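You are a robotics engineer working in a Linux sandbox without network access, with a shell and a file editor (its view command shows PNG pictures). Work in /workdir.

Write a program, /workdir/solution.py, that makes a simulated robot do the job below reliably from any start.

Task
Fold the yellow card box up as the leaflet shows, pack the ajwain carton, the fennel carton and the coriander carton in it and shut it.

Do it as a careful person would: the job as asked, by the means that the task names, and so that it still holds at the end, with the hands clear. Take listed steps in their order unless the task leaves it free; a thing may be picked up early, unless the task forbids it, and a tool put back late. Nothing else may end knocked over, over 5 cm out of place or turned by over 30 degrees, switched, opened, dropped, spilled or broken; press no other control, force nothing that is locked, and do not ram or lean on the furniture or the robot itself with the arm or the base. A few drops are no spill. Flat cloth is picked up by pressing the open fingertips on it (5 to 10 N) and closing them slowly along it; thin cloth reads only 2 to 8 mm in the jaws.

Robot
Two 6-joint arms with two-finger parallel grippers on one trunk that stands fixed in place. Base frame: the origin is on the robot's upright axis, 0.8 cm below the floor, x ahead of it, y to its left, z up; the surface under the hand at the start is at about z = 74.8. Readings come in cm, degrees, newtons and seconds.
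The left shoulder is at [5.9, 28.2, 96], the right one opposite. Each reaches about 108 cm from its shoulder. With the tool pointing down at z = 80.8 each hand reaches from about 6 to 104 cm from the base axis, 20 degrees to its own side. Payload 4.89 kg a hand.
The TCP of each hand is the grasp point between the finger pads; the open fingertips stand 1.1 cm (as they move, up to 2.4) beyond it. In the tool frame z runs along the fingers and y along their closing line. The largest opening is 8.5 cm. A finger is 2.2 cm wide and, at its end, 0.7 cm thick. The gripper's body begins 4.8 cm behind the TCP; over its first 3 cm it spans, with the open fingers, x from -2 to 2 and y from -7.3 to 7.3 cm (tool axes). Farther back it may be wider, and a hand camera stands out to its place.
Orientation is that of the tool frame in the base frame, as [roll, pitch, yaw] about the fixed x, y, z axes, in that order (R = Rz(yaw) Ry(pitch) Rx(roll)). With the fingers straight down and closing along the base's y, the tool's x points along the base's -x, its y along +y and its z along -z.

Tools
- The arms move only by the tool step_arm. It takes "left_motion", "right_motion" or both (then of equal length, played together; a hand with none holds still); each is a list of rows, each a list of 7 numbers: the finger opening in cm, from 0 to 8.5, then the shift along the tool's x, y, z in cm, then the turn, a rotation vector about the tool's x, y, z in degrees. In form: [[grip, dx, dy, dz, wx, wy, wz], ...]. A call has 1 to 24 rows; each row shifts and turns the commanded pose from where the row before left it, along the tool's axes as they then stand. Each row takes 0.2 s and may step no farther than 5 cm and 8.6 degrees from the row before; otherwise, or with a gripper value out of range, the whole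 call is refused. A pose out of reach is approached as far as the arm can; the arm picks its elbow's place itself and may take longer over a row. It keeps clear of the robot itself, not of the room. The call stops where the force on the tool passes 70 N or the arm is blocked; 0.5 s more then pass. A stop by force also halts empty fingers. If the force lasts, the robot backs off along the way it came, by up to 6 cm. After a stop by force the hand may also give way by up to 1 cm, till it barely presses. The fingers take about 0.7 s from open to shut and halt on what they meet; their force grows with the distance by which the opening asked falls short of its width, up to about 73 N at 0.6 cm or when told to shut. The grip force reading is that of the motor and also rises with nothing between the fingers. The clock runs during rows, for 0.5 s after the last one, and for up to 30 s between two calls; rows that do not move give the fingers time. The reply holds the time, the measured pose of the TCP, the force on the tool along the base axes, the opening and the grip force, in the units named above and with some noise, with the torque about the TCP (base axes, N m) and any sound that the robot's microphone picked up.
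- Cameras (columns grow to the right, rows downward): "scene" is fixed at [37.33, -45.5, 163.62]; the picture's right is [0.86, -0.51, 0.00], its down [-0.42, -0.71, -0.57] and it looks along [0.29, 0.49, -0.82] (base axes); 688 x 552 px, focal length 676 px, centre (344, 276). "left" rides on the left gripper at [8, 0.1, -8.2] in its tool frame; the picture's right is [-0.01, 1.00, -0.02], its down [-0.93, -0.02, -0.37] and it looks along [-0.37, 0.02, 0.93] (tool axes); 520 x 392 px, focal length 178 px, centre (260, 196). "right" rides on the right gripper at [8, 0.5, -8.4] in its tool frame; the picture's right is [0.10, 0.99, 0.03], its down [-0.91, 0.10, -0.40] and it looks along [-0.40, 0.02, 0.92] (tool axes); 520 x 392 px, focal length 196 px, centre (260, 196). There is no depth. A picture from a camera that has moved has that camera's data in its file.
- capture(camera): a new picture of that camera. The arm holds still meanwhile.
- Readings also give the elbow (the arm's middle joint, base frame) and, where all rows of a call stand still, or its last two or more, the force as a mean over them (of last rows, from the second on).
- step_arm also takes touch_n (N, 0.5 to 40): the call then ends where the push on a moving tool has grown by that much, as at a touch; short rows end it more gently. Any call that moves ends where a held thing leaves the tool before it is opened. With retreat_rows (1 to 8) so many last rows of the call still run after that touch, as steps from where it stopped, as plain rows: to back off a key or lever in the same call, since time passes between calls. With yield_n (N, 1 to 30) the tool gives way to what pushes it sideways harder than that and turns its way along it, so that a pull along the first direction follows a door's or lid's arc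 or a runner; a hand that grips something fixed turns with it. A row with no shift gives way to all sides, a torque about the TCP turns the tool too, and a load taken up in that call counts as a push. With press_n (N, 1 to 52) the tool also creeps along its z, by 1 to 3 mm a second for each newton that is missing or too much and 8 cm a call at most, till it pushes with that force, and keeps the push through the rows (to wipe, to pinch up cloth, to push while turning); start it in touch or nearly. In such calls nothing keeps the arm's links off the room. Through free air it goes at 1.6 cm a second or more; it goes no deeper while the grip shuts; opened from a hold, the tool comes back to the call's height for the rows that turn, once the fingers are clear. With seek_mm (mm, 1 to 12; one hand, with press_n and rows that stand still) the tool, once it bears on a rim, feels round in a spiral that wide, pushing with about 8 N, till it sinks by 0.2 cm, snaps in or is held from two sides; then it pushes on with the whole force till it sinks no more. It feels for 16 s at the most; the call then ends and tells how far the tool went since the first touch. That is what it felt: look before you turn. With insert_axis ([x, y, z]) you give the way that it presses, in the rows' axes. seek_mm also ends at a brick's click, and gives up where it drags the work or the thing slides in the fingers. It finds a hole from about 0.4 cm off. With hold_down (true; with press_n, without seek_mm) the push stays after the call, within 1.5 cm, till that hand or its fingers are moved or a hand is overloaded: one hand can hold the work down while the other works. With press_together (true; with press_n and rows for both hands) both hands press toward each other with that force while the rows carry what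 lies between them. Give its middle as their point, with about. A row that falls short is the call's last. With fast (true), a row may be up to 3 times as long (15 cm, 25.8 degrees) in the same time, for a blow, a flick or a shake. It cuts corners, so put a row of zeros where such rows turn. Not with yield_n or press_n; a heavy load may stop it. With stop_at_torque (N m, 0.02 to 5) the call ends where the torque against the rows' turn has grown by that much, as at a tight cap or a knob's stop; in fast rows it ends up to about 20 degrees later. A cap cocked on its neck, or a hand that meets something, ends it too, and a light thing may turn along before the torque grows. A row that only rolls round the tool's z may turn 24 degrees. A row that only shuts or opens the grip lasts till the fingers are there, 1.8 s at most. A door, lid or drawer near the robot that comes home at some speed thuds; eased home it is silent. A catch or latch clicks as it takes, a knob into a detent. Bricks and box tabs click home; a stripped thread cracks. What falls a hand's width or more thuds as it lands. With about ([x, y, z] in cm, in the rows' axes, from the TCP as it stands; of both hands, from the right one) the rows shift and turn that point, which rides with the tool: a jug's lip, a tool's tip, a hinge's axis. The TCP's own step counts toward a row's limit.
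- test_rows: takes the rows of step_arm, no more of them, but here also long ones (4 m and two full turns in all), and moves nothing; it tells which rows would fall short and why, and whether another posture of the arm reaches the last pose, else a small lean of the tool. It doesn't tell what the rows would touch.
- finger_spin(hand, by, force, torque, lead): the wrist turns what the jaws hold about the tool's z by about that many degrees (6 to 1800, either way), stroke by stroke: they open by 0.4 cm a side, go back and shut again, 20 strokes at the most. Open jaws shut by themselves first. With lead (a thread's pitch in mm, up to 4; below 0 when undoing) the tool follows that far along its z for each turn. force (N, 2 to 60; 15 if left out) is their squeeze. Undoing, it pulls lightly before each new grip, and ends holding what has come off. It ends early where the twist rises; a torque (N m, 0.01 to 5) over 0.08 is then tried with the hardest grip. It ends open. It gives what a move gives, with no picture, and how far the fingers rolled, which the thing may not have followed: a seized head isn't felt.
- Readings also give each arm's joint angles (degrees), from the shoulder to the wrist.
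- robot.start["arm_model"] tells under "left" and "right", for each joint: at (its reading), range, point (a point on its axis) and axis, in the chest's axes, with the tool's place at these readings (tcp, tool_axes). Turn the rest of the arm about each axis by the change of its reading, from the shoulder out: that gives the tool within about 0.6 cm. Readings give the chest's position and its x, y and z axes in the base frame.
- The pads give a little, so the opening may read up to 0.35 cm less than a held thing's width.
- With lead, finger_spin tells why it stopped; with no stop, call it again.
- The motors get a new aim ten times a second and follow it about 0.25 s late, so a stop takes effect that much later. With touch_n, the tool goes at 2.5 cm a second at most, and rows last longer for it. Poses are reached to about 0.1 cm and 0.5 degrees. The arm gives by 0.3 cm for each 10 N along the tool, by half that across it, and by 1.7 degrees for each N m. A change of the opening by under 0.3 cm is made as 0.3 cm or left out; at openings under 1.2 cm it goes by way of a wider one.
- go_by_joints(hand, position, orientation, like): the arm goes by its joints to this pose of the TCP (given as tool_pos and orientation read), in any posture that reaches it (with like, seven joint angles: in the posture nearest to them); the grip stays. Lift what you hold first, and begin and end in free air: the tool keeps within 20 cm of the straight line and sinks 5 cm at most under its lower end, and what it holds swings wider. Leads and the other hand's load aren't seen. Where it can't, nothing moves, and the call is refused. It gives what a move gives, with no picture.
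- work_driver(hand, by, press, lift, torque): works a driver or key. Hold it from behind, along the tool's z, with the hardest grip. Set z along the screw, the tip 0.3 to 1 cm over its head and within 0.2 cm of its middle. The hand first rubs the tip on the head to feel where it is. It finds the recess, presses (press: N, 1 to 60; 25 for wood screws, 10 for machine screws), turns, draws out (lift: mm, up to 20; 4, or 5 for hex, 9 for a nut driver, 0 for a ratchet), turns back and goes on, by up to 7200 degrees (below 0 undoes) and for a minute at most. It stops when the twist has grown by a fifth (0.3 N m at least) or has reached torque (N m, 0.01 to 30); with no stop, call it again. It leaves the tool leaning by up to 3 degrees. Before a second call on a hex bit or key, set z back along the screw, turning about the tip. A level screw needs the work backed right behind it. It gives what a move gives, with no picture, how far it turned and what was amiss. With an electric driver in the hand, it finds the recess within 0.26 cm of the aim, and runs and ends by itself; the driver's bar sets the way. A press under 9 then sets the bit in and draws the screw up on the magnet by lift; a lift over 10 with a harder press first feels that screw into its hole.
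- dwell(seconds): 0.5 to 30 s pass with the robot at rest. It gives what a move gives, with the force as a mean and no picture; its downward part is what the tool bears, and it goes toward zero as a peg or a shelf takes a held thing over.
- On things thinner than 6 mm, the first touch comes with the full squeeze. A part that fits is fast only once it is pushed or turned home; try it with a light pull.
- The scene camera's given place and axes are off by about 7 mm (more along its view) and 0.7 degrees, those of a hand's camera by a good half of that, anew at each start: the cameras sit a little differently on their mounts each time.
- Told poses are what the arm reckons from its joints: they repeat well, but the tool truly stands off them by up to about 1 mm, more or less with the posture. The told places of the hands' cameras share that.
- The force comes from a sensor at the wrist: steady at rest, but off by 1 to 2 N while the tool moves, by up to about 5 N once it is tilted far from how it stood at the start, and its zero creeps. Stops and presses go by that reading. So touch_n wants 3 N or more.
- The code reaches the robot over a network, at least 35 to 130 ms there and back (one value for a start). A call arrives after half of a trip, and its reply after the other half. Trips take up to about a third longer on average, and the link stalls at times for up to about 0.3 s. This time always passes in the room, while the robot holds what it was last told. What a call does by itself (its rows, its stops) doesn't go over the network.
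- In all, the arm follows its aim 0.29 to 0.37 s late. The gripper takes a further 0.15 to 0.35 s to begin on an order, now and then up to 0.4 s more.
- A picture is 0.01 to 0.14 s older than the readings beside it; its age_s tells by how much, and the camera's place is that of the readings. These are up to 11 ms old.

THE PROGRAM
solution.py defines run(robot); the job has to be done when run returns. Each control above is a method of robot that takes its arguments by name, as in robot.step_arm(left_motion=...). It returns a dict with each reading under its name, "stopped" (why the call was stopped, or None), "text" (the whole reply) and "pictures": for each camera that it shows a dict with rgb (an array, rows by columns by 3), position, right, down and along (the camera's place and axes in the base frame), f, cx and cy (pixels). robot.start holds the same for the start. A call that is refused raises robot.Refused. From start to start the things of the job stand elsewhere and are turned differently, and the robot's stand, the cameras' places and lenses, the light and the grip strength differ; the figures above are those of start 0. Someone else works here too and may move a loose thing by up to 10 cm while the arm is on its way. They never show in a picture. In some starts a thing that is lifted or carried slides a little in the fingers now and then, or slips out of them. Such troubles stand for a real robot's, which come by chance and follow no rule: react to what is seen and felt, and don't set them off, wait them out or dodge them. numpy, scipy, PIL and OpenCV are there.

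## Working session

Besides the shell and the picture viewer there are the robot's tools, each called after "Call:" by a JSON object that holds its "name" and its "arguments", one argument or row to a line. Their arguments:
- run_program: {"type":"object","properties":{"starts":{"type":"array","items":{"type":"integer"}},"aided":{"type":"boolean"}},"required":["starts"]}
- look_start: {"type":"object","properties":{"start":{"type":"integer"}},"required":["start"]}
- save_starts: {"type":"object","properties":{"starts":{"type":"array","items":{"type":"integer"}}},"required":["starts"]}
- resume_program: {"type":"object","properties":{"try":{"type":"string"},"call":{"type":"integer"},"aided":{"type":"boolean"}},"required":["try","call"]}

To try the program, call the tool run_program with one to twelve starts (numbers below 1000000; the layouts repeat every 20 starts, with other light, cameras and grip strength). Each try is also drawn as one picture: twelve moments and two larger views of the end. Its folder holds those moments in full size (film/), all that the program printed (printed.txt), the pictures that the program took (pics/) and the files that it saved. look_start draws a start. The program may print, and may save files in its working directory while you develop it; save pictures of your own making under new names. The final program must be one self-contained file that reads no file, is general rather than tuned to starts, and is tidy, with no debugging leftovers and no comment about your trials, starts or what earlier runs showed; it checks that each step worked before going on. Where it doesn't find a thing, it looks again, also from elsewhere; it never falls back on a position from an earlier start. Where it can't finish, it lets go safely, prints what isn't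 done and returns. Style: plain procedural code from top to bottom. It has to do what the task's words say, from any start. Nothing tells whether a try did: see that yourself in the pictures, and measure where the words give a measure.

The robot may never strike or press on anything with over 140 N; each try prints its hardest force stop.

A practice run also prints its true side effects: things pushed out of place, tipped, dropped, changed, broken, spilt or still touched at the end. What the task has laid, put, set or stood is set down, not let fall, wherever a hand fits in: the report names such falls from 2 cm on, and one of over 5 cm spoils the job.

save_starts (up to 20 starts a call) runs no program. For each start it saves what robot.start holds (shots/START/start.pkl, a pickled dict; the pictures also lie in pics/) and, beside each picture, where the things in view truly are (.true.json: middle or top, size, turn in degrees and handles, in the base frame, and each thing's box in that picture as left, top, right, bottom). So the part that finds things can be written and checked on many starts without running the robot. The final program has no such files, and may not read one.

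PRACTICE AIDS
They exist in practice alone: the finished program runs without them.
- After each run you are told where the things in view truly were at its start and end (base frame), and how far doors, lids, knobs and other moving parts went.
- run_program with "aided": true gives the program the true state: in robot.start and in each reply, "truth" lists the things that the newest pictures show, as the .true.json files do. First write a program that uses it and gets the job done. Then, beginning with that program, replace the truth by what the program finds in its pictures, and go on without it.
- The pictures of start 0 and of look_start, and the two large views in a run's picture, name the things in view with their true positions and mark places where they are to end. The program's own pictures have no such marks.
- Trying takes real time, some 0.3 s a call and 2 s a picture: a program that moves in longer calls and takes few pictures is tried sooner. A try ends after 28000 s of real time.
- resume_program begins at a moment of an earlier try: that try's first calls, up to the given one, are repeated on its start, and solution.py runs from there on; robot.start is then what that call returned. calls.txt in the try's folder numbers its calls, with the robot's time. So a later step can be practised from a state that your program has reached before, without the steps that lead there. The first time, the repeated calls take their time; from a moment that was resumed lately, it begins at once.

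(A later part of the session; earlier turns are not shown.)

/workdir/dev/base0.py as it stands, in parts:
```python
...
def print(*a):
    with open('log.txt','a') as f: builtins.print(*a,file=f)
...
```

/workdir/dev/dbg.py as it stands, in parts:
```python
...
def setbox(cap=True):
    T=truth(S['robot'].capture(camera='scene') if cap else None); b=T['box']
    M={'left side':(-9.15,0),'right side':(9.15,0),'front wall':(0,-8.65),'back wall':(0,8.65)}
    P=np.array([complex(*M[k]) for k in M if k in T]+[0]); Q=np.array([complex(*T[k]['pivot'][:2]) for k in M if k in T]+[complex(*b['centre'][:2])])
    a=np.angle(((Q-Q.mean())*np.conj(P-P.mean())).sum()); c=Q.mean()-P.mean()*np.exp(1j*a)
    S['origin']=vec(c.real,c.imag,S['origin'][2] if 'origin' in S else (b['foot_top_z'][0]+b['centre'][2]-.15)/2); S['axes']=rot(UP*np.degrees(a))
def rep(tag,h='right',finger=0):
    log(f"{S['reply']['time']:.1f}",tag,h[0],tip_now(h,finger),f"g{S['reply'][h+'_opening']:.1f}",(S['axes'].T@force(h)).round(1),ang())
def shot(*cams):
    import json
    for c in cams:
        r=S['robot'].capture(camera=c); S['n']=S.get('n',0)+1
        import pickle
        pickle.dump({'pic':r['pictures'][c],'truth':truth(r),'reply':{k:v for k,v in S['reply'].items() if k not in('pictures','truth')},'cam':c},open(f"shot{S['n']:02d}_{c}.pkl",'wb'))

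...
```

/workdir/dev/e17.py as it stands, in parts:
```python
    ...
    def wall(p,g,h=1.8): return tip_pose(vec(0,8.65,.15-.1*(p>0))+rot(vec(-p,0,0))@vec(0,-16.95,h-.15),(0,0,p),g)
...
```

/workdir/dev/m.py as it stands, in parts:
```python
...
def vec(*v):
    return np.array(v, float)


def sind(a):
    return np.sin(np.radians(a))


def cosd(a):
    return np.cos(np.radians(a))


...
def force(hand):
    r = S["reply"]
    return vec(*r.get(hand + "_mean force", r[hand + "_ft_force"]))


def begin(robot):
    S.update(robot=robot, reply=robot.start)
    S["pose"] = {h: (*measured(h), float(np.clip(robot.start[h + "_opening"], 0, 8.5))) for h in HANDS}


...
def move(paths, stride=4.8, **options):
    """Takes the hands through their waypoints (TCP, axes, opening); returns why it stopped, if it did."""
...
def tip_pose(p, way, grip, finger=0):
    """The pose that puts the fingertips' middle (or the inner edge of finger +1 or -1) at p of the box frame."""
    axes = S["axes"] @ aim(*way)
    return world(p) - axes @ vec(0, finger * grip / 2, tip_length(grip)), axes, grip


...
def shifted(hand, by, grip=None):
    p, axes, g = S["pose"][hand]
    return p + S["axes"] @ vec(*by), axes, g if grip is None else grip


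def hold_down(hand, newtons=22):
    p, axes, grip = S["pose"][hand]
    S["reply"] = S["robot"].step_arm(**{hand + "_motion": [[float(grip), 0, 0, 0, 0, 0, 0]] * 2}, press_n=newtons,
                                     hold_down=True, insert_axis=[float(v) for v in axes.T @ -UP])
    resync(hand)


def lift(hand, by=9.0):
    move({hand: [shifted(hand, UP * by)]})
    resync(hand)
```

```bash
cd /workdir && ls runs; for r in 020 021 022 023; do echo "== $r"; grep -v "TEXT\|changed by as much" runs/${r}*/log.txt | cut -c1-200 | tail -40; done; cat dev/e16.py
```

```text
002_start0
003_start0
004_start0
005_start0
006_start0
007_start0
008_start0
009_start0
010_start0
011_start0
012_start0
013_start0
014_start0
015_start0
016_start0
017_start0
018_start0
019_start0
020_start0
021_start0
022_start0
023_start0
== 020
229.6 4.8 r [ 0.04 -7.99  5.2 ] g0.0 [-1.5 -0.4  6.1] fw=90 iw=98 lbe=69 lfe=90 ls=89 rbe=70 rs=90 wt=81 | [0.  0.  0.1] -12
230.5 4.2 r [ 0.03 -7.87  5.11] g0.0 [-6.  -0.2 17.6] fw=90 iw=94 lbe=69 lfe=91 ls=89 rbe=70 rs=90 wt=85 | [0.  0.  0.1] -12
231.5 off r [ 0.05 -7.97  9.01] g0.0 [-0.1  0.4 -0.9] fw=89 iw=93 lbe=69 lfe=90 ls=89 rbe=70 rs=90 wt=86 | [ 0.  -0.1  0.1] -12
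234.8 held r [ 0.05 -8.32  1.74] g1.0 [-2.1 -1.9 13.4] fw=90 iw=95 lbe=69 lfe=90 ls=89 rbe=70 rs=90 wt=86 | [0.  0.  0.1] -12
242.3 table l [-0.03 34.35  0.04] g7.5 [ 0.4 -0.  -0.3] fw=90 iw=95 lfe=90 ls=89 rbe=70 rs=90 wt=86 | [0.  0.  0.1] -12
243.8 edge l [ 0.04 33.72  0.06] g7.6 [0.1 6.  0.7] fw=90 iw=95 lfe=90 ls=89 rbe=70 rs=90 wt=86 | [0.  0.  0.1] -12
244.7 lift l [ 0.02 33.69  0.11] g7.6 [0.4 9.5 0. ] fw=90 iw=95 lfe=90 ls=89 rbe=70 rs=90 wt=86 | [0.  0.  0.1] -12
245.6 lift l [ 0.   33.69  0.45] g7.6 [ 0.6  8.4 -0.3] fw=90 iw=95 lfe=90 ls=89 l=1 rbe=70 rs=90 wt=86 | [ 0.  -0.1  0.1] -12
246.5 lift l [ 0.01 33.63  0.93] g7.6 [0.3 9.1 0. ] fw=90 iw=95 lfe=90 ls=89 l=2 rbe=70 rs=90 wt=86 | [ 0.  -0.1  0.1] -12
247.4 lift l [-0.   33.63  1.34] g7.6 [ 0.5  6.5 -0.4] fw=90 iw=95 lfe=90 ls=89 l=2 rbe=70 rs=90 wt=86 | [ 0.  -0.1  0.1] -12
248.3 lift l [-0.02 33.57  1.82] g7.6 [0.8 7.7 0.2] fw=90 iw=95 lfe=90 ls=89 l=3 rbe=70 rs=90 wt=86 | [ 0.  -0.1  0.1] -12
249.2 lift l [ 0.09 33.51  2.49] g7.6 [-0.1  7.9  0.3] fw=90 iw=95 lfe=90 ls=89 l=4 lf=1 rbe=70 rs=90 wt=86 | [ 0.  -0.1  0.1] -12
250.1 lift l [ 0.05 33.42  3.05] g7.6 [0.3 7.8 0.6] fw=90 iw=95 lfe=90 ls=89 l=5 lf=1 rbe=70 rs=90 wt=86 | [ 0.  -0.1  0.1] -12
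251.0 lift l [ 0.05 33.12  4.79] g7.6 [0.4 6.9 1. ] fw=90 iw=95 lfe=90 ls=89 l=8 lf=2 rbe=70 rs=90 wt=86 | [ 0.  -0.1  0.1] -12
252.0 lift l [ 0.04 32.57  6.83] g7.5 [1.5 5.8 0.9] fw=90 iw=95 lfe=90 ls=89 l=11 lf=2 rbe=70 rs=90 wt=86 | [ 0.  -0.1  0.1] -12
252.9 lift l [ 0.04 31.67  9.26] g7.5 [0.7 3.5 0.5] fw=90 iw=95 lfe=90 ls=89 l=15 lf=3 rbe=70 rs=89 wt=86 | [ 0.  -0.1  0.1] -12
253.8 lift l [ 0.08 30.47 11.64] g7.5 [-0.5  1.8 -0.3] fw=90 iw=95 lfe=90 ls=89 l=22 lf=3 rbe=70 rs=89 wt=86 | [ 0.  -0.1  0.1] -12
254.7 lift l [-0.02 28.9  14.22] g7.5 [ 0.3 -0.3 -0.1] fw=90 iw=95 lfe=90 ls=89 l=4 rbe=70 rs=89 wt=86 | [ 0.  -0.1  0.1] -12
256.8 re l [ 0.03 36.04  2.02] g5.5 [1.2 0.2 0. ] fw=90 iw=95 lfe=90 ls=89 l=4 rbe=70 rs=89 wt=86 | [0.1 0.1 0.1] -12
258.3 34 l [ 0.06 28.61 12.59] g5.5 [ 1.   0.3 -0.5] fw=90 iw=95 lbe=69 lfe=90 ls=89 l=4 rbe=70 rs=89 wt=86 | [0.1 0.1 0.1] -12
260.7 66 l [ 0.11 18.05 21.4 ] g5.5 [ 1.1  0.3 -0.8] fw=90 iw=95 lbe=69 lfe=90 ls=89 l=4 rbe=70 rs=89 wt=86 | [0.1 0.1 0.1] -12
262.0 90 l [ 0.05  7.83 23.66] g5.5 [ 0.9  0.4 -0.4] fw=90 iw=95 lbe=69 lfe=90 ls=89 l=4 rbe=70 rs=89 wt=86 | [0.1 0.1 0.1] -12
262.9 98 l [ 0.07  4.37 23.42] g5.5 [ 0.5  0.  -0.4] fw=90 iw=95 lbe=69 lfe=90 ls=89 l=4 rbe=70 rs=89 wt=86 | [0.1 0.1 0.1] -12
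263.8 104 l [ 0.07  1.75 22.85] g5.5 [ 1.2  0.3 -0.3] fw=90 iw=95 lbe=69 lfe=90 ls=89 l=4 rbe=70 rs=89 wt=86 | [0.1 0.1 0.1] -12
266.6 free l [ 0.04 32.14 25.96] g5.5 [ 0.9  0.3 -0.6] fw=90 iw=95 lbe=69 lfe=90 ls=89 l=4 rbe=70 rs=89 wt=86 | [0.1 0.1 0.1] -12
== 021
228.5 press r [ 0.07 -7.86  5.06] g0.0 [-5.  -1.5 22.2] fw=90 iw=90 lbe=69 lfe=90 ls=89 rbe=70 rs=90 wt=90 | [0.  0.  0.1] -12
229.6 off r [ 0.09 -7.98  8.98] g0.0 [-0.3  1.  -1. ] fw=89 iw=89 lbe=69 lfe=90 ls=89 rbe=70 rs=90 wt=90 | [0.  0.  0.1] -12
237.1 hold r [ 0.21 20.52  0.81] g3.5 [0.4 1.5 8.3] iw=89 lbe=69 ls=89 rbe=70 rs=90 wt=90 | [-0.1  0.   0.1] -12
237.1 h r [ 0.31 20.46  0.81] g3.5 [0.4 1.5 8.3] iw=89 lbe=69 ls=89 rbe=70 rs=90 wt=90 | [-0.  -0.   0.1] -12
241.5 table l [-13.47  23.55   0.06] g7.6 [-0.9 -0.6  2.2] fw=89 iw=89 lbe=69 ls=89 rbe=70 rs=90 wt=90 | [-0.  -0.   0.1] -12
243.4 edge l [-12.39  23.54   0.07] g7.7 [-13.    2.7   1.3] fw=89 iw=89 lbe=69 ls=89 rbe=70 rs=90 wt=90 | [0.2 0.  0.1] -12
245.9 lift l [-10.54  23.56   3.15] g7.7 [-15.4   3.3  10.7] fw=89 iw=89 lbe=69 llw=52 ls=89 rbe=70 rs=90 wt=90 | [ 0.4 -0.1  0.1] -12
248.8 45 l [-11.36  26.     1.89] g4.0 [-4.2  1.1  0. ] fw=89 iw=89 lbe=69 llw=35 ls=89 rbe=70 rs=90 wt=90 | [ 0.4 -0.1  0.1] -12
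251.3 top l [-6.62 26.01  2.38] g4.0 [-2.  -1.2  6. ] fw=89 iw=89 lbe=69 llw=125 ls=89 rbe=70 rs=90 wt=90 | [ 0.4 -0.1  0.1] -12
256.6 free l [-10.56  26.     8.17] g4.0 [ 0.3  0.2 -0.3] fw=89 iw=89 lbe=69 llw=70 ls=89 rbe=70 rs=90 wt=90 | [ 0.4 -0.1  0.1] -12
261.6 table l [13.43 23.56  0.06] g7.5 [-0.1 -0.2  1. ] fw=89 lbe=69 llw=70 ls=89 rbe=70 rs=90 wt=90 | [-0.  -0.   0.1] -12
263.4 edge l [12.32 23.56  0.12] g7.6 [12.5  0.7  0.2] fw=89 lbe=69 llw=70 ls=89 rbe=70 rs=90 wt=90 | [-0.1  0.1  0.1] -12
265.9 lift l [10.58 23.61  3.18] g7.6 [11.8  1.8  6.7] fw=89 lbe=69 llw=70 ls=89 rbe=70 rlw=52 rs=90 wt=90 | [-0.3  0.1  0.1] -12
268.9 45 l [11.33 26.02  1.96] g4.0 [ 4.  -1.1 -0.8] fw=89 lbe=69 llw=70 ls=89 rbe=70 rlw=36 rs=90 wt=90 | [-0.3  0.1  0.1] -12
271.4 top l [ 6.8  26.04  2.41] g4.0 [ 2.3 -1.   6.1] fw=89 lbe=69 llw=70 ls=89 rbe=70 rlw=122 rs=90 wt=90 | [-0.3  0.1  0.1] -12
276.6 free l [10.63 26.01  8.14] g4.0 [-0.2 -1.2 -0.2] fw=89 lbe=69 llw=70 ls=89 rbe=70 rlw=69 rs=90 wt=90 | [-0.3  0.1  0.1] -12
282.7 table l [-0.09 34.4   0.06] g7.5 [ 0.7 -0.3  1.1] fw=89 lbe=69 llw=70 ls=89 rbe=70 rlw=69 rs=90 wt=90 | [-0.   0.   0.1] -12
284.6 edge l [ 0.04 33.69  0.16] g7.6 [ 0.3 14.9  0.1] fw=89 lbe=69 llw=70 ls=89 lf=2 rbe=70 rlw=69 rs=90 wt=90 | [-0.   0.   0.1] -12
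287.1 lift l [ 0.05 31.77  3.41] g7.6 [-1.6 10.4  8.7] fw=89 lbe=69 llw=70 ls=89 lf=58 rbe=70 rlw=69 rs=90 wt=90 | [-0.  -0.1  0.1] -12
290.0 45 l [ 0.05 32.6   2.02] g4.1 [-0.2  5.4  1.4] fw=89 lbe=69 llw=70 ls=89 lf=42 rbe=70 rlw=69 rs=90 wt=90 | [-0.  -0.1  0.1] -12
292.5 top l [ 0.13 27.84  2.24] g4.0 [0.3 1.2 4.3] fw=89 lbe=69 llw=70 ls=89 lf=133 rbe=70 rlw=69 rs=90 wt=90 | [-0.  -0.1  0.1] -12
297.8 free l [ 0.09 31.77  8.09] g4.0 [ 0.3  0.2 -0.1] fw=89 lbe=69 llw=70 ls=89 lf=75 rbe=70 rlw=69 rs=90 wt=90 | [-0.  -0.1  0.1] -12
298.9 end r [ 0.2  20.46  0.76] g3.6 [-0.9 -0.5 35.2] fw=89 lbe=69 llw=70 ls=89 lf=75 rbe=70 rlw=69 rs=90 wt=90 | [-0.  -0.1  0.1] -12
== 022
308.2 pitched r [-0.09 -9.08  1.86] g1.0 [1.  3.6 0.3] fw=90 iw=91 lfe=90 llw=70 ls=89 l=-1 lf=75 rbe=70 rlw=69 rs=90 wt=90 | [ 0.  -0.7  3.6] -12 TILT24
309.3 under l [-0.02 25.   10.32] g5.0 [ 3.1  0.7 -1.9] bw=-2 fw=90 iw=91 lfe=90 llw=70 ls=89 l=-1 lf=75 rlw=69 rs=90 wt=90 | [ 0.  -0.8  3.7] -12 TILT24
311.7 down l [-0.02 23.22 10.16] g5.0 [ 2.3  1.4 -2.6] bw=9 fw=90 iw=90 lfe=90 llw=70 ls=89 l=36 lf=75 rlw=69 rs=89 wt=90 | [0.  0.1 0.4] -12 TILT2
314.9 up l [-0.05  7.47 17.17] g5.0 [ 1.4  1.4 -0.7] fw=90 iw=90 lbe=70 lfe=90 llw=70 ls=89 l=99 lf=75 rlw=69 rs=89 wt=90 | [0.  0.1 0.2] -12
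316.6 back l [-0.06 21.81 11.78] g5.0 [ 3.   0.7 -1.4] fw=90 iw=90 lfe=90 llw=70 ls=89 l=33 lf=76 rlw=69 rs=89 wt=90 | [0.  0.1 0.1] -12
322.3 hold r [ 0.   -7.69  5.69] g5.0 [-0.5  3.1 12.3] fw=89 iw=90 lfe=90 llw=70 ls=89 l=33 lf=76 rlw=69 rs=89 wt=89 | [ 0.1 -0.   0.1] -12
324.6 up l [-0.08  5.28 16.63] g5.0 [ 1.9  0.3 -0.3] fw=89 iw=90 lbe=70 lfe=90 llw=70 ls=89 l=33 rbe=70 rs=89 wt=89 | [ 0.1 -0.   0.1] -12
325.7 26 l [-0.08  4.07 16.08] g5.0 [ 1.1  0.3 -0.4] fw=89 iw=90 lbe=70 llw=70 ls=89 l=33 rbe=70 rlw=69 rs=89 wt=89 | [ 0.1 -0.   0.1] -12
326.6 30 l [-0.12  3.24 15.75] g5.0 [ 1.4  0.6 -0.8] fw=89 iw=90 lbe=70 llw=70 ls=89 l=33 rbe=70 rlw=69 rs=89 wt=89 | [ 0.1 -0.   0.1] -12
327.5 33 l [-0.11  2.72 15.35] g5.0 [ 0.8  0.9 -0.5] fw=89 iw=90 lbe=70 llw=70 ls=89 l=33 rbe=70 rlw=69 rs=89 wt=89 | [0.  0.1 0.1] -12
328.4 36 l [-0.09  2.15 15.05] g5.0 [1.2 0.8 0.1] fw=89 iw=90 lbe=70 llw=70 ls=89 l=33 rbe=70 rlw=69 rs=89 wt=89 | [0.  0.1 0.1] -12
329.2 39 l [-0.11  1.58 14.56] g5.0 [ 1.3  0.6 -0.5] fw=89 iw=90 lbe=70 llw=70 ls=89 l=33 rbe=70 rlw=69 rs=89 wt=89 | [0.  0.1 0.1] -12
330.1 42 l [-0.07  1.12 14.19] g5.0 [ 0.6  0.1 -0.6] fw=89 iw=90 lbe=70 llw=70 ls=89 l=33 rbe=70 rlw=69 rs=89 wt=89 | [0.  0.1 0.1] -12
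331.0 46 l [-0.12  0.42 13.59] g5.0 [ 0.8  0.5 -0.2] fw=89 iw=90 lbe=70 llw=70 ls=89 l=33 rbe=70 rlw=69 rs=89 wt=89 | [0.  0.1 0.1] -12
331.9 50 l [-0.12 -0.13 12.95] g5.0 [ 1.4  0.7 -0.5] fw=89 iw=90 lbe=70 llw=70 ls=89 l=33 rbe=70 rlw=69 rs=89 wt=89 | [0.  0.1 0.1] -12
332.8 55 l [-0.11 -0.91 12.04] g5.0 [ 0.9  0.2 -0.3] fw=89 iw=90 lbe=70 llw=70 ls=89 l=33 rbe=70 rlw=69 rs=89 wt=89 | [0.  0.1 0.1] -12
333.7 60 l [-0.12 -1.46 11.1 ] g5.0 [ 0.8  0.6 -0.2] fw=89 iw=90 lbe=70 llw=70 ls=89 l=33 rbe=70 rlw=69 rs=89 wt=89 | [0.  0.1 0.1] -12
334.6 65 l [-0.1  -2.06 10.16] g5.0 [ 0.7  0.7 -0.2] fw=89 iw=90 lbe=70 llw=70 ls=89 l=33 rbe=70 rlw=69 rs=89 wt=89 | [0.  0.1 0.1] -12
== 023
311.0 48 l [-0.01 -1.26 14.32] g1.2 [-0.1 -1.5 15. ] bw=10 fw=91 iw=89 lbe=70 llw=70 ls=89 l=29 lf=75 rbe=70 rlw=69 rs=89 wt=92 | [0.1 4.4 7.9] -11 TILT39
STOP stopped in row 6 (left hand): the force on the tool passed its limit a
312.9 93 l [-0.03  8.88 19.5 ] g2.2 [ 0.9  3.7 14.6] bw=11 fw=91 iw=98 lbe=71 llw=70 ls=89 l=48 rbe=71 rlw=69 rs=89 wt=82 | [-0.  12.2 11.2] -11 TILT60
317.5 93 l [-0.01  8.85 19.64] g2.1 [ 3.2  5.1 13.3] bw=14 fw=91 iw=101 lbe=73 llw=70 ls=88 l=48 rbe=73 rlw=69 rs=89 wt=80 | [ 0.1 11.8 11.3] -11 TILT62
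320.6 0 l [-0.39 -9.67  2.47] g0.9 [-0.1  0.1 -0.3] fw=90 iw=110 lbe=69 llw=70 ls=88 l=19 rbe=70 rlw=69 rs=88 wt=70 | [-0.3 -1.4  0.9] -12 TILT3
328.0 hold r [-0.19 -7.68  5.76] g5.0 [-0.1  2.9  9.6] fw=90 iw=109 lbe=69 llw=70 ls=88 l=20 lf=75 rbe=70 rlw=69 rs=88 wt=70 | [0.  0.  0.1] -12
STOP stopped in row 6 (left hand): the force on the tool passed its limit a
329.8 70 l [ 0.29 19.1   8.21] g8.5 [ 3.1 -0.  -1.7] fw=52 iw=59 lbe=69 ls=84 l=21 lf=77 rbe=69 rlw=69 rs=84 wt=53 | [  0.1 -10.5   0.2] -12
331.3 92 l [0.03 7.07 7.83] g8.5 [ 2.9  1.4 -1.7] fw=51 iw=59 lbe=69 llw=70 ls=84 l=22 lf=77 rbe=69 rlw=69 rs=84 | [ -0.8 -15.6   0.1] -13
332.4 30 l [0.02 6.82 7.68] g8.5 [ 2.6  1.  -1.7] fw=51 iw=59 lbe=69 llw=70 ls=84 l=22 lf=77 rbe=69 rlw=69 rs=84 wt=53 | [ -0.9 -15.9   0.1] -14
333.3 34 l [-0.06  6.62  7.56] g8.5 [ 2.1  1.6 -2. ] fw=51 iw=59 lbe=69 llw=70 ls=84 l=22 lf=77 rbe=69 rlw=69 rs=84 wt=53 | [ -0.9 -16.2   0.1] -14
334.2 38 l [-0.03  6.42  7.41] g8.5 [ 2.2  1.1 -1.7] fw=51 iw=59 lbe=69 llw=70 ls=84 l=23 lf=77 rbe=69 rlw=69 rs=84 wt=53 | [ -1.  -16.5   0.1] -14
335.1 42 l [-0.01  6.14  7.21] g8.5 [ 2.   1.  -0.8] fw=51 iw=59 lbe=69 llw=70 ls=84 l=23 lf=77 rbe=69 rlw=69 rs=84 wt=53 | [ -1.  -16.9   0.1] -14
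336.0 46 l [0.03 5.94 7.05] g8.5 [ 2.   0.8 -1.7] fw=51 iw=59 lbe=69 llw=70 ls=84 l=23 lf=77 rbe=69 rlw=69 rs=84 wt=53 | [ -1.  -17.1   0.1] -14
336.9 50 l [-0.03  5.73  6.84] g8.5 [ 1.9  0.8 -1.1] fw=51 iw=59 lbe=69 llw=70 ls=84 l=23 lf=76 rbe=69 rlw=69 rs=84 wt=53 | [ -1.1 -17.5   0.1] -14
337.8 55 l [0.03 5.55 6.63] g8.5 [ 1.8  0.9 -0.5] fw=51 iw=59 lbe=69 llw=70 ls=84 l=23 lf=77 rbe=69 rlw=69 rs=84 wt=53 | [ -1.2 -17.7   0.1] -14
338.7 60 l [0.03 5.34 6.41] g8.5 [ 1.6  0.6 -0.8] fw=51 iw=59 lbe=69 llw=70 ls=84 l=23 lf=77 rbe=69 rlw=69 rs=84 wt=53 | [ -1.1 -18.    0.2] -14
339.6 65 l [-0.02  5.18  6.06] g8.5 [ 1.2  1.1 -1. ] fw=51 iw=59 lbe=69 llw=70 ls=84 l=23 lf=77 rbe=69 rlw=69 rs=84 wt=53 | [ -1.2 -18.3   0.2] -14
def run(robot):
    begin(robot); setbox()
    lift('right',12)
    def wall(p,g,h=1.8): return tip_pose(vec(0,-8.8,0)+rot(vec(p,0,0))@vec(0,.5,h),(0,0,-p),g)
    def lidpt(bw,l,u=13,p=0,gap=0):
        dr=lambda a:vec(0,cosd(a),sind(a))
        q=vec(0,8.65,.15)+4.8*dr(bw)+u*dr(bw+l)+(.15+gap)*dr(bw+l-90)
        return vec(0,-8.8,0)+rot(vec(p,0,0))@(q-vec(0,-8.8,0))
    def push(bw,l,p=0,gap=0,u=13):
        a=bw+l+p; lean=np.interp(a,[20,40,90,130,180],[72,62,38,25,15])
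        P,ax,g=tip_pose(lidpt(bw,l,u,p,gap),(-90,0,lean),5)
        return P+ax[:,0]*(1.1 if a+lean<180 else -1.1),ax,g
    move({'right':[tip_pose((0,-8,12),(90,0,-28),3.5),wall(0,4,10),wall(0,4),wall(0,.5)],'left':[push(0,0,22,2,22)]})
    move({'right':[wall(p,.5) for p in (6,12,18,24)]}); rep('pitched'); shot('left')
    move({'left':[push(0,0,22,2)]}); rep('under','left')
    move({'right':[wall(p,.5) for p in (18,12,6,0)],'left':[push(bw,5,p) for bw,p in ((5,18),(15,12),(25,6),(35,0))]}); rep('down','left')
    hold_down('right',12)
    move({'left':[push(bw,10) for bw in (42,50,58,66,74,82,90)]}); rep('up','left')
    move({'left':[push(bw,5) for bw in (80,70,60,50,42)]}); rep('back','left')
    move({'right':[wall(0,4),wall(0,4,9)]})
    way=(90,0,-35)
    move({'right':[tip_pose((0,-7.7,9),way,5),tip_pose((0,-7.7,6),way,5)]}); hold_down('right',15); rep('hold')
    move({'left':[push(bw,10) for bw in (42,50,58,66,74,82,90)]+[push(90,20)]}); shot('left','scene','right'); rep('up','left')
    for l in (26,30,33,36,39,42,46,50,55,60,65):
        move({'left':[push(90,l)]}); rep(l,'left')
        if np.linalg.norm(force('left'))>12: break
    shot('left','scene','right')
```

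View /workdir/v/rect6.png

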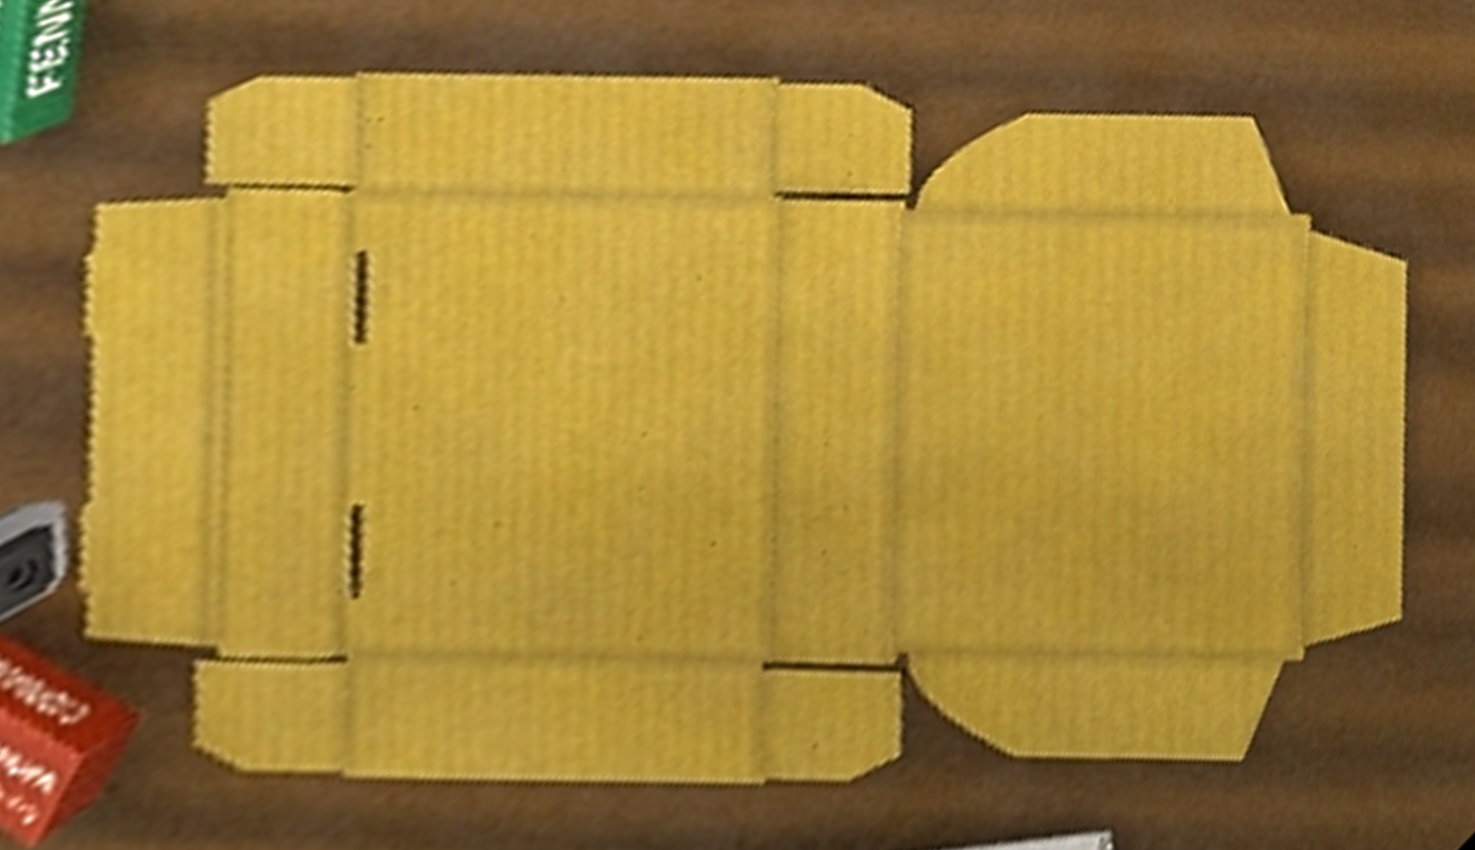

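View /workdir/start0/pics/000_scene.png

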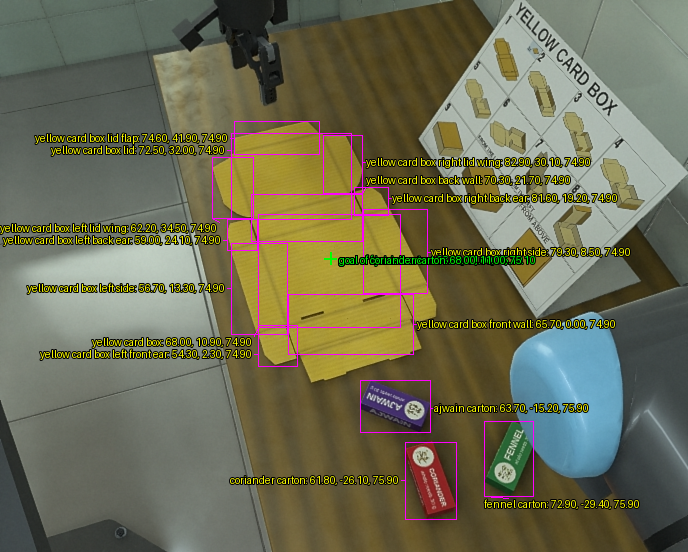

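```bash
cd /workdir && ls runs/023_start0 runs/023_start0/* | head -50; cat runs/023_start0/printed.txt | tail -20; python3 - <<'E'
import json,glob
f=sorted(glob.glob('shots/0/**/*scene*.true.json',recursive=True))
print(f)
t=json.load(open(f[0]))
if isinstance(t,dict):
    print({k:v for k,v in t.items() if k!='things'}); t=t['things']
for x in t: print(x)
E
```

```text
runs/023_start0/calls.txt
runs/023_start0/film.png
runs/023_start0/log.txt
runs/023_start0/printed.txt
runs/023_start0/shot01_right.pkl
runs/023_start0/shot02_scene.pkl
runs/023_start0/shot03_left.pkl
runs/023_start0/shot04_scene.pkl
runs/023_start0/shot05_scene.pkl
runs/023_start0/shot06_right.pkl
runs/023_start0/shot07_left.pkl
runs/023_start0/shot08_scene.pkl
runs/023_start0/shot09_right.pkl
runs/023_start0/solution.py

runs/023_start0:
calls.txt
film
film.png
log.txt
pics
printed.txt
shot01_right.pkl
shot02_scene.pkl
shot03_left.pkl
shot04_scene.pkl
shot05_scene.pkl
shot06_right.pkl
shot07_left.pkl
shot08_scene.pkl
shot09_right.pkl
solution.py

runs/023_start0/film:
00_298s.png
01_299s.png
02_299s.png
03_317s.png
04_318s.png
05_325s.png
06_325s.png
07_328s.png
08_331s.png
09_340s.png
10_340s.png
11_340s.png

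runs/023_start0/pics:
203_scene.json
203_scene.png
['shots/0/pics/000_scene.true.json']
{'time_s': 0.0}
{'name': 'yellow card box', 'centre': [68.0, 10.9, 74.9], 'size': [18.3, 17.3, 0.3], 'yaw': -12.0, 'tilt': 0, 'foot_top_z': [74.8, 75.1], 'box': [258, 214, 400, 327]}
{'name': 'ajwain carton', 'centre': [63.7, -15.2, 75.9], 'size': [8.9, 3.8, 2.2], 'yaw': 126.0, 'tilt': 0, 'foot_top_z': [74.8, 76.9], 'box': [360, 380, 430, 432]}
{'name': 'yellow card box inside', 'top': [68.0, 11.0, 75.1], 'size': [15.6, 13.6], 'yaw': -12.0}
{'name': 'fennel carton', 'centre': [72.9, -29.4, 75.9], 'size': [8.9, 3.8, 2.2], 'yaw': 29.0, 'tilt': 0, 'foot_top_z': [74.8, 76.9], 'box': [484, 421, 533, 496]}
{'name': 'coriander carton', 'centre': [61.8, -26.1, 75.9], 'size': [8.9, 3.8, 2.2], 'yaw': -106.0, 'tilt': 0, 'foot_top_z': [74.8, 76.9], 'box': [405, 442, 456, 519]}
{'name': 'yellow card box lid', 'centre': [72.5, 32.0, 74.9], 'moves': 'turns', 'axis': [0.98, -0.21, 0.0], 'pivot': [70.8, 24.0, 74.9], 'now': 0.0, 'shut_open': [90.0, 0.0], 'box': [231, 133, 351, 219]}
{'name': 'yellow card box back wall', 'centre': [70.3, 21.7, 74.9], 'moves': 'turns', 'axis': [0.98, -0.21, 0.0], 'pivot': [69.8, 19.3, 74.9], 'now': -0.0, 'shut_open': [90.0, 0.0], 'box': [251, 194, 362, 241]}
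{'name': 'yellow card box left lid wing', 'centre': [62.2, 34.5, 74.9], 'handles': [[61.1, 35.9, 74.9]], 'moves': 'turns', 'axis': [0.21, 0.98, 0.0], 'pivot': [64.0, 33.9, 74.9], 'now': 0.0, 'shut_open': [90.0, 0.0], 'box': [212, 157, 253, 218]}
{'name': 'yellow card box left back ear', 'centre': [59.0, 24.1, 74.9], 'handles': [[60.4, 25.9, 74.9]], 'moves': 'turns', 'axis': [0.98, -0.21, 0.0], 'pivot': [58.3, 21.4, 74.9], 'now': 0.0, 'shut_open': [90.0, 0.0], 'box': [227, 219, 257, 250]}
{'name': 'yellow card box lid flap', 'centre': [74.6, 41.9, 74.9], 'handles': [[74.9, 43.1, 74.9]], 'moves': 'turns', 'axis': [0.98, -0.21, 0.0], 'pivot': [74.2, 40.0, 74.9], 'now': 0.0, 'shut_open': [90.0, 0.0], 'box': [234, 121, 319, 154]}
{'name': 'yellow card box right lid wing', 'centre': [82.9, 30.1, 74.9], 'handles': [[84.4, 30.9, 74.9]], 'moves': 'turns', 'axis': [-0.21, -0.98, 0.0], 'pivot': [81.0, 30.2, 74.9], 'now': 0.0, 'shut_open': [90.0, 0.0], 'box': [323, 135, 362, 193]}
{'name': 'yellow card box right back ear', 'centre': [81.6, 19.2, 74.9], 'handles': [[81.6, 21.3, 74.9]], 'moves': 'turns', 'axis': [0.98, -0.21, 0.0], 'pivot': [81.1, 16.6, 74.9], 'now': 0.0, 'shut_open': [90.0, 0.0], 'box': [354, 187, 388, 215]}
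{'name': 'yellow card box left side', 'centre': [56.7, 13.3, 74.9], 'moves': 'turns', 'axis': [0.21, 0.98, 0.0], 'pivot': [59.0, 12.8, 74.9], 'now': 0.0, 'shut_open': [90.0, 0.0], 'box': [231, 243, 287, 334]}
{'name': 'yellow card box right side', 'centre': [79.3, 8.5, 74.9], 'moves': 'turns', 'axis': [-0.21, -0.98, 0.0], 'pivot': [76.9, 9.0, 74.9], 'now': 0.0, 'shut_open': [90.0, 0.0], 'box': [363, 209, 427, 293]}
{'name': 'yellow card box front wall', 'centre': [65.7, 0.0, 74.9], 'moves': 'turns', 'axis': [-0.98, 0.21, 0.0], 'pivot': [66.2, 2.4, 74.9], 'now': -0.0, 'shut_open': [90.0, 0.0], 'box': [288, 294, 413, 354]}
{'name': 'yellow card box left front ear', 'centre': [54.3, 2.3, 74.9], 'handles': [[54.8, -0.1, 74.9]], 'moves': 'turns', 'axis': [-0.98, 0.21, 0.0], 'pivot': [54.9, 5.2, 74.9], 'now': -0.0, 'shut_open': [90.0, 0.0], 'box': [258, 325, 297, 366]}
```

```bash
cd /workdir && cat dev/kin.py; ls v
```

```text
import numpy as np,pickle
from scipy.spatial.transform import Rotation as Rot
D0=pickle.load(open('/workdir/shots/0/start.pkl','rb'))
AM=D0['arm_model']; CH=np.array([0,0,96.])
def fk(h,q):
    m=AM[h]; R=np.eye(3); t=np.zeros(3); P=[];A=[]
    for i in range(7):
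        p=np.array(m['point'][i]); a=np.array(m['axis'][i])
        P.append(R@p+t+CH); A.append(R@a)
        Ri=Rot.from_rotvec(a*np.radians(q[i]-m['at'][i])).as_matrix()
        t=t+R@(p-Ri@p); R=R@Ri
    return R@m['tcp']+t+CH, R@np.array(m['tool_axes']).T,np.array(P),np.array(A)
def ik(h,p,R,q=None,n=60):
    q=np.array(AM[h]['at'] if q is None else q,float); rg=np.array(AM[h]['range'])
    for _ in range(n):
        x,Rx,P,A=fk(h,q)
        e=np.r_[p-x,20*Rot.from_matrix(R@Rx.T).as_rotvec()]
        if np.linalg.norm(e)<0.02: break
        J=np.vstack([np.cross(A,x-P).T,20*A.T])
        dq=np.degrees(J.T@np.linalg.solve(J@J.T+0.5*np.eye(6),e))
        q=np.clip(q+dq/max(1,abs(dq).max()/15),rg[:,0],rg[:,1])
    return q,np.linalg.norm(e)
def ext(g): return np.interp(g,[0,2,4,6,8.5],[2.37,2.39,2.21,1.88,1.07])
def hand_spheres(g):
    e=ext(g); s=[]
    for k in(1,-1):
        s+=[[0,k*(g/2+.3),e-.8,.9],[0,k*(g/2+.6),e-2.7,1.2],[0,k*(g/2+1.8),e-4.8,1.6],[0,k*(g/4+3.8),e/2-6,1.4],[0,k*5.8,-7-g/5,1.4],[0,k*(1+g/4),-5,2]]
    s+=[[0,0,-9.5,4.2],[0,0,-13,4],[0,0,-17,4],[0,0,-21,4.2],[0,0,-26,4.6],[8.3,0,-9.3,2.8],[-5,0,-9,1.8]]
    return np.array(s)
def spheres(h,q,g):
    x,R,P,A=fk(h,q); s=hand_spheres(g); s[:,:3]=s[:,:3]@R.T+x
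    out=[s]
    w3=x-24.2*R[:,2]; lat=(P[5]-P[4]); lat/=np.linalg.norm(lat); f=(w3-P[5])/10
    for a,b,r in ((w3,P[5]-2*f,4.5),(P[5],P[4]-2*lat,4.5),(P[4],P[3],4.5),(P[3],P[3]+13*lat,6.5),(P[3]+13*lat,P[1],6)):
        n=int(np.linalg.norm(b-a)/3)+2
        out.append(np.c_[np.linspace(a,b,n),np.full(n,r)])
    return np.vstack(out)
def gap(a,b):
    d=np.linalg.norm(a[:,None,:3]-b[None,:,:3],axis=2)-a[:,None,3]-b[None,:,3]
    i=np.unravel_index(d.argmin(),d.shape); return d.min(),i
if __name__=='__main__':
    D=np.diag([-1.,1,-1])
    for lean in (0,15,30,45):
        R=Rot.from_euler('x',lean,degrees=True).as_matrix()@Rot.from_euler('z',90,degrees=True).as_matrix()@D
        row=[]
        for x in (50,60,70,80,90):
            q=None
            for y in range(-10,80,2):
                q,e=ik('right',np.array([x,y,77.]),R,q)
                if e>0.1 or q[3]<15: break
            row.append((x,y-2))
        print(lean,row)
a.png
box.png
leaf.png
m0.png
m1.png
m2.png
m3.png
rect6.png
rect9.png
```

```bash
cd /workdir
cat > dev/e18.py <<'E'
def go(*a,**k):
    s=move(*a,**k)
    if s and 'changed by as much' not in s: shot('scene','left','right'); raise SystemError(s)
def run(robot):
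    begin(robot); setbox()
    lift('right',12)
    dr=lambda a:vec(0,cosd(a),sind(a))
    def lidpt(bw,l,u,gap=0): return vec(0,8.65,.15)+4.8*dr(bw)+u*dr(bw+l)+gap*dr(bw+l-90)
    def flap(bw,g,h=2,f=75): return tip_pose(lidpt(bw,0,16.33)+h*dr(bw+f),(0,0,90-bw-f),g)
    go({'right':[tip_pose((0,12.2,9),(90,0,-5),8.5)]})
    go({'left':[flap(0,4,7),flap(0,4),flap(0,0)]})
    go({'right':[tip_pose((0,12.2,1),(90,0,-5),8.5),tip_pose((0,9,1),(90,0,0),8.5)]}); shot('left'); rep('in')
    go({'right':[tip_pose((0,7.3,.9),(90,0,0),8.5)]}); rep('in2')
    hold_down('right',30); shot('right','left'); rep('held')
    for bw in (10,20,30,40,50):
        go({'left':[flap(bw,0,2,75-bw*.4)]}); rep(bw,'left')
    go({'left':[flap(40,0,2,62),flap(30,0,2,70),flap(22,0,2,75),flap(22,4),flap(22,4,7)]}); rep('off','left')
    def push(bw,l,gap=0,u=8):
        a=bw+l; lean=np.interp(a,[20,40,90,130,180],[75,68,45,30,20])
        P,ax,g=tip_pose(lidpt(bw,l,u,gap+.15),(-90,0,lean),5)
        return P+ax[:,0]*(-1.1 if a+lean<180 else 1.1),ax,g
    go({'left':[tip_pose((0,36,16),(-90,0,40),5),tip_pose((0,36,6),(-90,0,72),5),push(22,0,2,15)]}); shot('scene'); rep('under','left')
    go({'left':[push(30,0,0,14),push(40,0,0,13),push(50,0,0,12)]}); rep('50','left')
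    go({'right':[shifted('right',(0,0,7)),tip_pose((0,-7.7,9),(90,0,-35),5),tip_pose((0,-7.7,6),(90,0,-35),5)]}); hold_down('right',15); shot('right'); setbox(False); rep('hold')
    go({'left':[push(60,0,0,10),push(70,2),push(80,5),push(90,8)]}); rep('90','left')
    go({'left':[push(90,15),push(90,25)]}); shot('scene','right'); rep('25','left')
    for l in (32,38,42,46,50,55,60,65):
        go({'left':[push(90,l)]}); rep(l,'left')
        if np.linalg.norm(force('left'))>18: break
    shot('left','scene','right')
E
./mk e18
```

```text
(no output)
```

Call:
{"name": "resume_program", "arguments": {
  "try": "021_start0",
  "call": 161,
  "aided": true
}}

```text
start 0: the program ran to its end; ended at 338 s after 37 calls; force stops 0; side effects: seed box roll is still touched; picture: runs/024_start0/film.png
truly, at the start (base frame, cm): yellow card box middle [68.0, 10.9, 74.9], turned -12.0 degrees; ajwain carton middle [63.7, -15.2, 75.9], turned 126.0 degrees; yellow card box inside top [68.0, 11.0, 75.1], turned -12.0 degrees; fennel carton middle [72.9, -29.4, 75.9], turned 29.0 degrees; coriander carton middle [61.8, -26.1, 75.9], turned -106.0 degrees; yellow card box lid middle [72.5, 32.0, 74.9], turned to 0.0 degrees (shut 90.0, open 0.0); yellow card box back wall middle [70.3, 21.7, 74.9], turned to -0.0 degrees (shut 90.0, open 0.0); yellow card box left lid wing middle [62.2, 34.5, 74.9], turned to 0.0 degrees (shut 90.0, open 0.0); yellow card box left back ear middle [59.0, 24.1, 74.9], turned to 0.0 degrees (shut 90.0, open 0.0); yellow card box lid flap middle [74.6, 41.9, 74.9], turned to 0.0 degrees (shut 90.0, open 0.0); yellow card box right lid wing middle [82.9, 30.1, 74.9], turned to 0.0 degrees (shut 90.0, open 0.0);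 yellow card box right back ear middle [81.6, 19.2, 74.9], turned to 0.0 degrees (shut 90.0, open 0.0); yellow card box left side middle [56.7, 13.3, 74.9], turned to 0.0 degrees (shut 90.0, open 0.0); yellow card box right side middle [79.3, 8.5, 74.9], turned to 0.0 degrees (shut 90.0, open 0.0); yellow card box front wall middle [65.7, 0.0, 74.9], turned to -0.0 degrees (shut 90.0, open 0.0); yellow card box left front ear middle [54.3, 2.3, 74.9], turned to -0.0 degrees (shut 90.0, open 0.0)
truly, at the end (base frame, cm): yellow card box middle [68.0, 8.3, 74.9], turned -11.0 degrees; ajwain carton middle [63.7, -15.2, 75.9], turned 126.0 degrees; yellow card box inside top [68.1, 8.4, 75.1], turned -11.0 degrees; fennel carton middle [72.9, -29.4, 75.9], turned 29.0 degrees; coriander carton middle [61.8, -26.1, 75.9], turned -106.0 degrees; yellow card box wall top middle [66.4, 0.1, 79.7], turned to 89.8 degrees (shut 90.0, open 0.0); yellow card box inner wall middle [66.4, 0.4, 77.4], turned to 89.3 degrees (shut 90.0, open 0.0); yellow card box front wall middle [66.3, -0.3, 77.3], turned to 89.5 degrees (shut 90.0, open 0.0); yellow card box left back ear middle [63.5, 17.9, 77.3], turned to 85.0 degrees (shut 90.0, open 0.0); yellow card box right side middle [76.9, 6.4, 77.3], turned to 91.6 degrees (shut 90.0, open 0.0); yellow card box right back ear middle [76.0, 15.4, 77.3], turned to 85.0 degrees (shut 90.0, open 0.0); yellow card box left side middle [59.1, 10.1, 77.3], turned to 91.6 degrees (shut 90.0, open 0.0); yellow card box back wall middle [70.2, 19.1, 75.3], turned to 9.7 degrees (shut 90.0, open 0.0); yellow card box lid middle [72.3, 29.3, 77.0], turned to -0.6 degrees (shut 90.0, open 0.0); yellow card box left lid wing middle [63.2, 31.2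, 78.8], turned to 70.4 degrees (shut 90.0, open 0.0); yellow card box right lid wing middle [81.5, 27.5, 78.8], turned to 68.6 degrees (shut 90.0, open 0.0)
truly, parts that move: yellow card box lid turns from 90 (shut) to 0 (open) degrees: 0 at the start, -0.6 to 14 on the way, -0.6 at the end; yellow card box back wall turns from 90 (shut) to 0 (open) degrees: -0 at the start, -0 to 41.2 on the way, 9.7 at the end; yellow card box left lid wing turns from 90 (shut) to 0 (open) degrees: 0 at the start, 0 to 70.5 on the way, 70.4 at the end; yellow card box left back ear turns from 90 (shut) to 0 (open) degrees: 0 at the start, 0 to 122.7 on the way, 85 at the end; yellow card box lid flap turns from 90 (shut) to 0 (open) degrees: 0 at the start, 0 to 128.5 on the way, 75.2 at the end; yellow card box right lid wing turns from 90 (shut) to 0 (open) degrees: 0 at the start, 0 to 68.7 on the way, 68.6 at the end; yellow card box right back ear turns from 90 (shut) to 0 (open) degrees: 0 at the start, 0 to 126.8 on the way, 85 at the end; yellow card box left side turns from 90 (shut) to 0 (open) degrees: 0 at the start, 0 to 91.6 on the way, 91.6 at the end
```

```bash
cd /workdir && ./lg
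```

```text
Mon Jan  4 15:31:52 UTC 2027
/workdir/runs/024_start0
306.9 in r [0.03 9.02 1.05] g8.5 [ 0.6  1.7 -0.4] fw=89 iw=89 lbe=98 llw=70 ls=89 lf=75 rbe=99 rlw=69 rs=90 wt=90 | [-0.2  0.1  0.1] -12
307.8 in2 r [-0.04  7.37  0.91] g8.5 [ 0.4  1.9 -0.7] iw=89 lbe=118 llw=70 ls=89 lf=75 rbe=120 rlw=69 rs=90 wt=90 | [-0.2  0.1  0.1] -12
308.9 held r [0.05 7.36 0.82] g8.5 [-2.8 -1.5 12.2] iw=89 lbe=118 llw=70 ls=89 lf=75 rbe=121 rlw=69 rs=90 wt=90 | [-0.1  0.1  0.1] -12
309.9 10 l [-0.13 29.8   5.8 ] g0.3 [3.1 2.3 0.3] bw=6 iw=89 lbe=118 llw=70 ls=90 l=6 lf=70 rbe=122 rlw=69 rs=90 wt=90 | [-0.1  0.2  0.1] -12
311.0 20 l [-0.09 28.63  9.4 ] g0.3 [ 1.7  0.8 -1. ] bw=12 iw=89 lbe=119 llw=70 ls=91 l=11 lf=64 rbe=123 rlw=69 rs=90 wt=90 | [-0.1  0.2  0.1] -12
311.9 30 l [-0.15 26.86 12.65] g0.3 [ 1.5  0.8 -1.3] bw=20 iw=89 lbe=119 llw=70 ls=91 l=14 lf=60 rbe=123 rlw=69 rs=90 wt=90 | [0.  0.2 0.1] -11
312.8 40 l [-0.13 24.54 15.67] g0.3 [ 3.   0.5 -1.5] bw=30 iw=89 lbe=119 llw=70 ls=91 l=14 lf=55 rbe=124 rlw=69 rs=90 wt=90 | [0.  0.3 0.1] -11
313.7 50 l [-0.11 21.71 18.27] g0.3 [-0.7 -0.5 -0.5] bw=41 iw=89 lbe=120 llw=70 ls=91 l=13 lf=51 rbe=125 rlw=69 rs=90 wt=90 | [0.  0.3 0.1] -11
316.5 off l [ 0.01 27.39 15.  ] g4.0 [-0.2 -0.6 -0.5] bw=10 fw=89 iw=89 lbe=122 ls=92 lf=74 rbe=126 rlw=69 rs=91 wt=90 | [-0.   0.4  0.1] -12
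321.0 under l [-0.03 27.65  6.6 ] g5.0 [ 3.1  3.4 -1.6] bw=9 iw=89 lbe=122 llw=70 ls=92 lf=128 rbe=126 rlw=69 rs=91 wt=90 | [-0.   0.4  0.1] -12
322.6 50 l [-0.05 19.15 13.85] g5.0 [ 2.4  1.1 -1.8] bw=10 iw=89 lbe=123 llw=70 ls=92 lf=75 rbe=127 rlw=69 rs=92 wt=90 | [-0.   0.4  0.1] -12
326.0 hold r [-0.01 -4.99  3.47] g5.0 [1.9 4.2 1.5] fw=89 iw=89 lbe=85 llw=70 ls=92 lf=75 rbe=85 rlw=69 rs=92 wt=90 | [-0.   0.   0.1] -11
327.7 90 l [-0.07  6.88 13.51] g5.0 [ 2.1  0.6 -0.9] bw=10 fw=89 iw=89 lbe=85 llw=70 ls=92 rbe=85 rlw=69 rs=92 wt=90 | [-0.   0.   0.1] -11
329.0 25 l [-0.07  4.53 12.82] g5.0 [ 1.6  0.8 -0.6] bw=10 fw=89 iw=89 lbe=85 llw=70 ls=92 rbe=85 rlw=69 rs=92 wt=90 | [-0.   0.   0.1] -11
330.2 32 l [-0.03  3.63 12.38] g5.0 [ 1.5  0.9 -0.5] bw=10 fw=90 iw=89 lbe=85 llw=70 ls=92 lf=75 rbe=85 rlw=69 rs=92 wt=90 | [-0.   0.   0.1] -11
332.0 38 l [-0.11  2.84 11.83] g5.0 [ 1.6  0.4 -0.9] bw=10 fw=90 iw=89 lbe=85 llw=70 ls=92 lf=75 rbe=85 rlw=69 rs=92 wt=90 | [-0.   0.   0.1] -11
332.9 42 l [-0.09  2.41 11.46] g5.0 [ 1.1  0.8 -0.6] bw=10 fw=90 iw=89 lbe=85 llw=70 ls=92 lf=75 rbe=85 rlw=69 rs=92 wt=90 | [-0.   0.   0.1] -11
333.8 46 l [-0.07  1.99 11.07] g5.0 [ 1.6  0.9 -0.6] bw=10 fw=90 iw=89 lbe=85 llw=70 ls=92 lf=75 rbe=85 rlw=69 rs=92 wt=90 | [-0.   0.   0.1] -11
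334.6 50 l [-0.12  1.56 10.64] g5.0 [ 1.3  0.3 -0.4] bw=10 fw=89 iw=89 lbe=85 llw=70 ls=92 lf=75 rbe=85 rlw=69 rs=92 wt=90 | [-0.   0.   0.1] -11
335.5 55 l [-0.14  1.15 10.14] g5.0 [ 1.4  1.2 -0.7] bw=10 fw=90 iw=89 lbe=85 llw=70 ls=92 lf=75 rbe=85 rlw=69 rs=92 wt=90 | [-0.   0.   0.1] -11
336.4 60 l [-0.06  0.79  9.52] g5.0 [ 1.   0.4 -0.5] bw=10 fw=90 iw=89 lbe=85 llw=70 ls=92 lf=75 rbe=85 rlw=69 rs=92 wt=90 | [-0.   0.   0.1] -11
337.3 65 l [-0.11  2.4   7.99] g5.0 [ 1.3 -0.  -0.2] bw=10 fw=89 iw=89 lbe=85 llw=70 ls=92 lf=75 rbe=85 rlw=69 rs=92 wt=90 | [-0.   0.   0.1] -11
```

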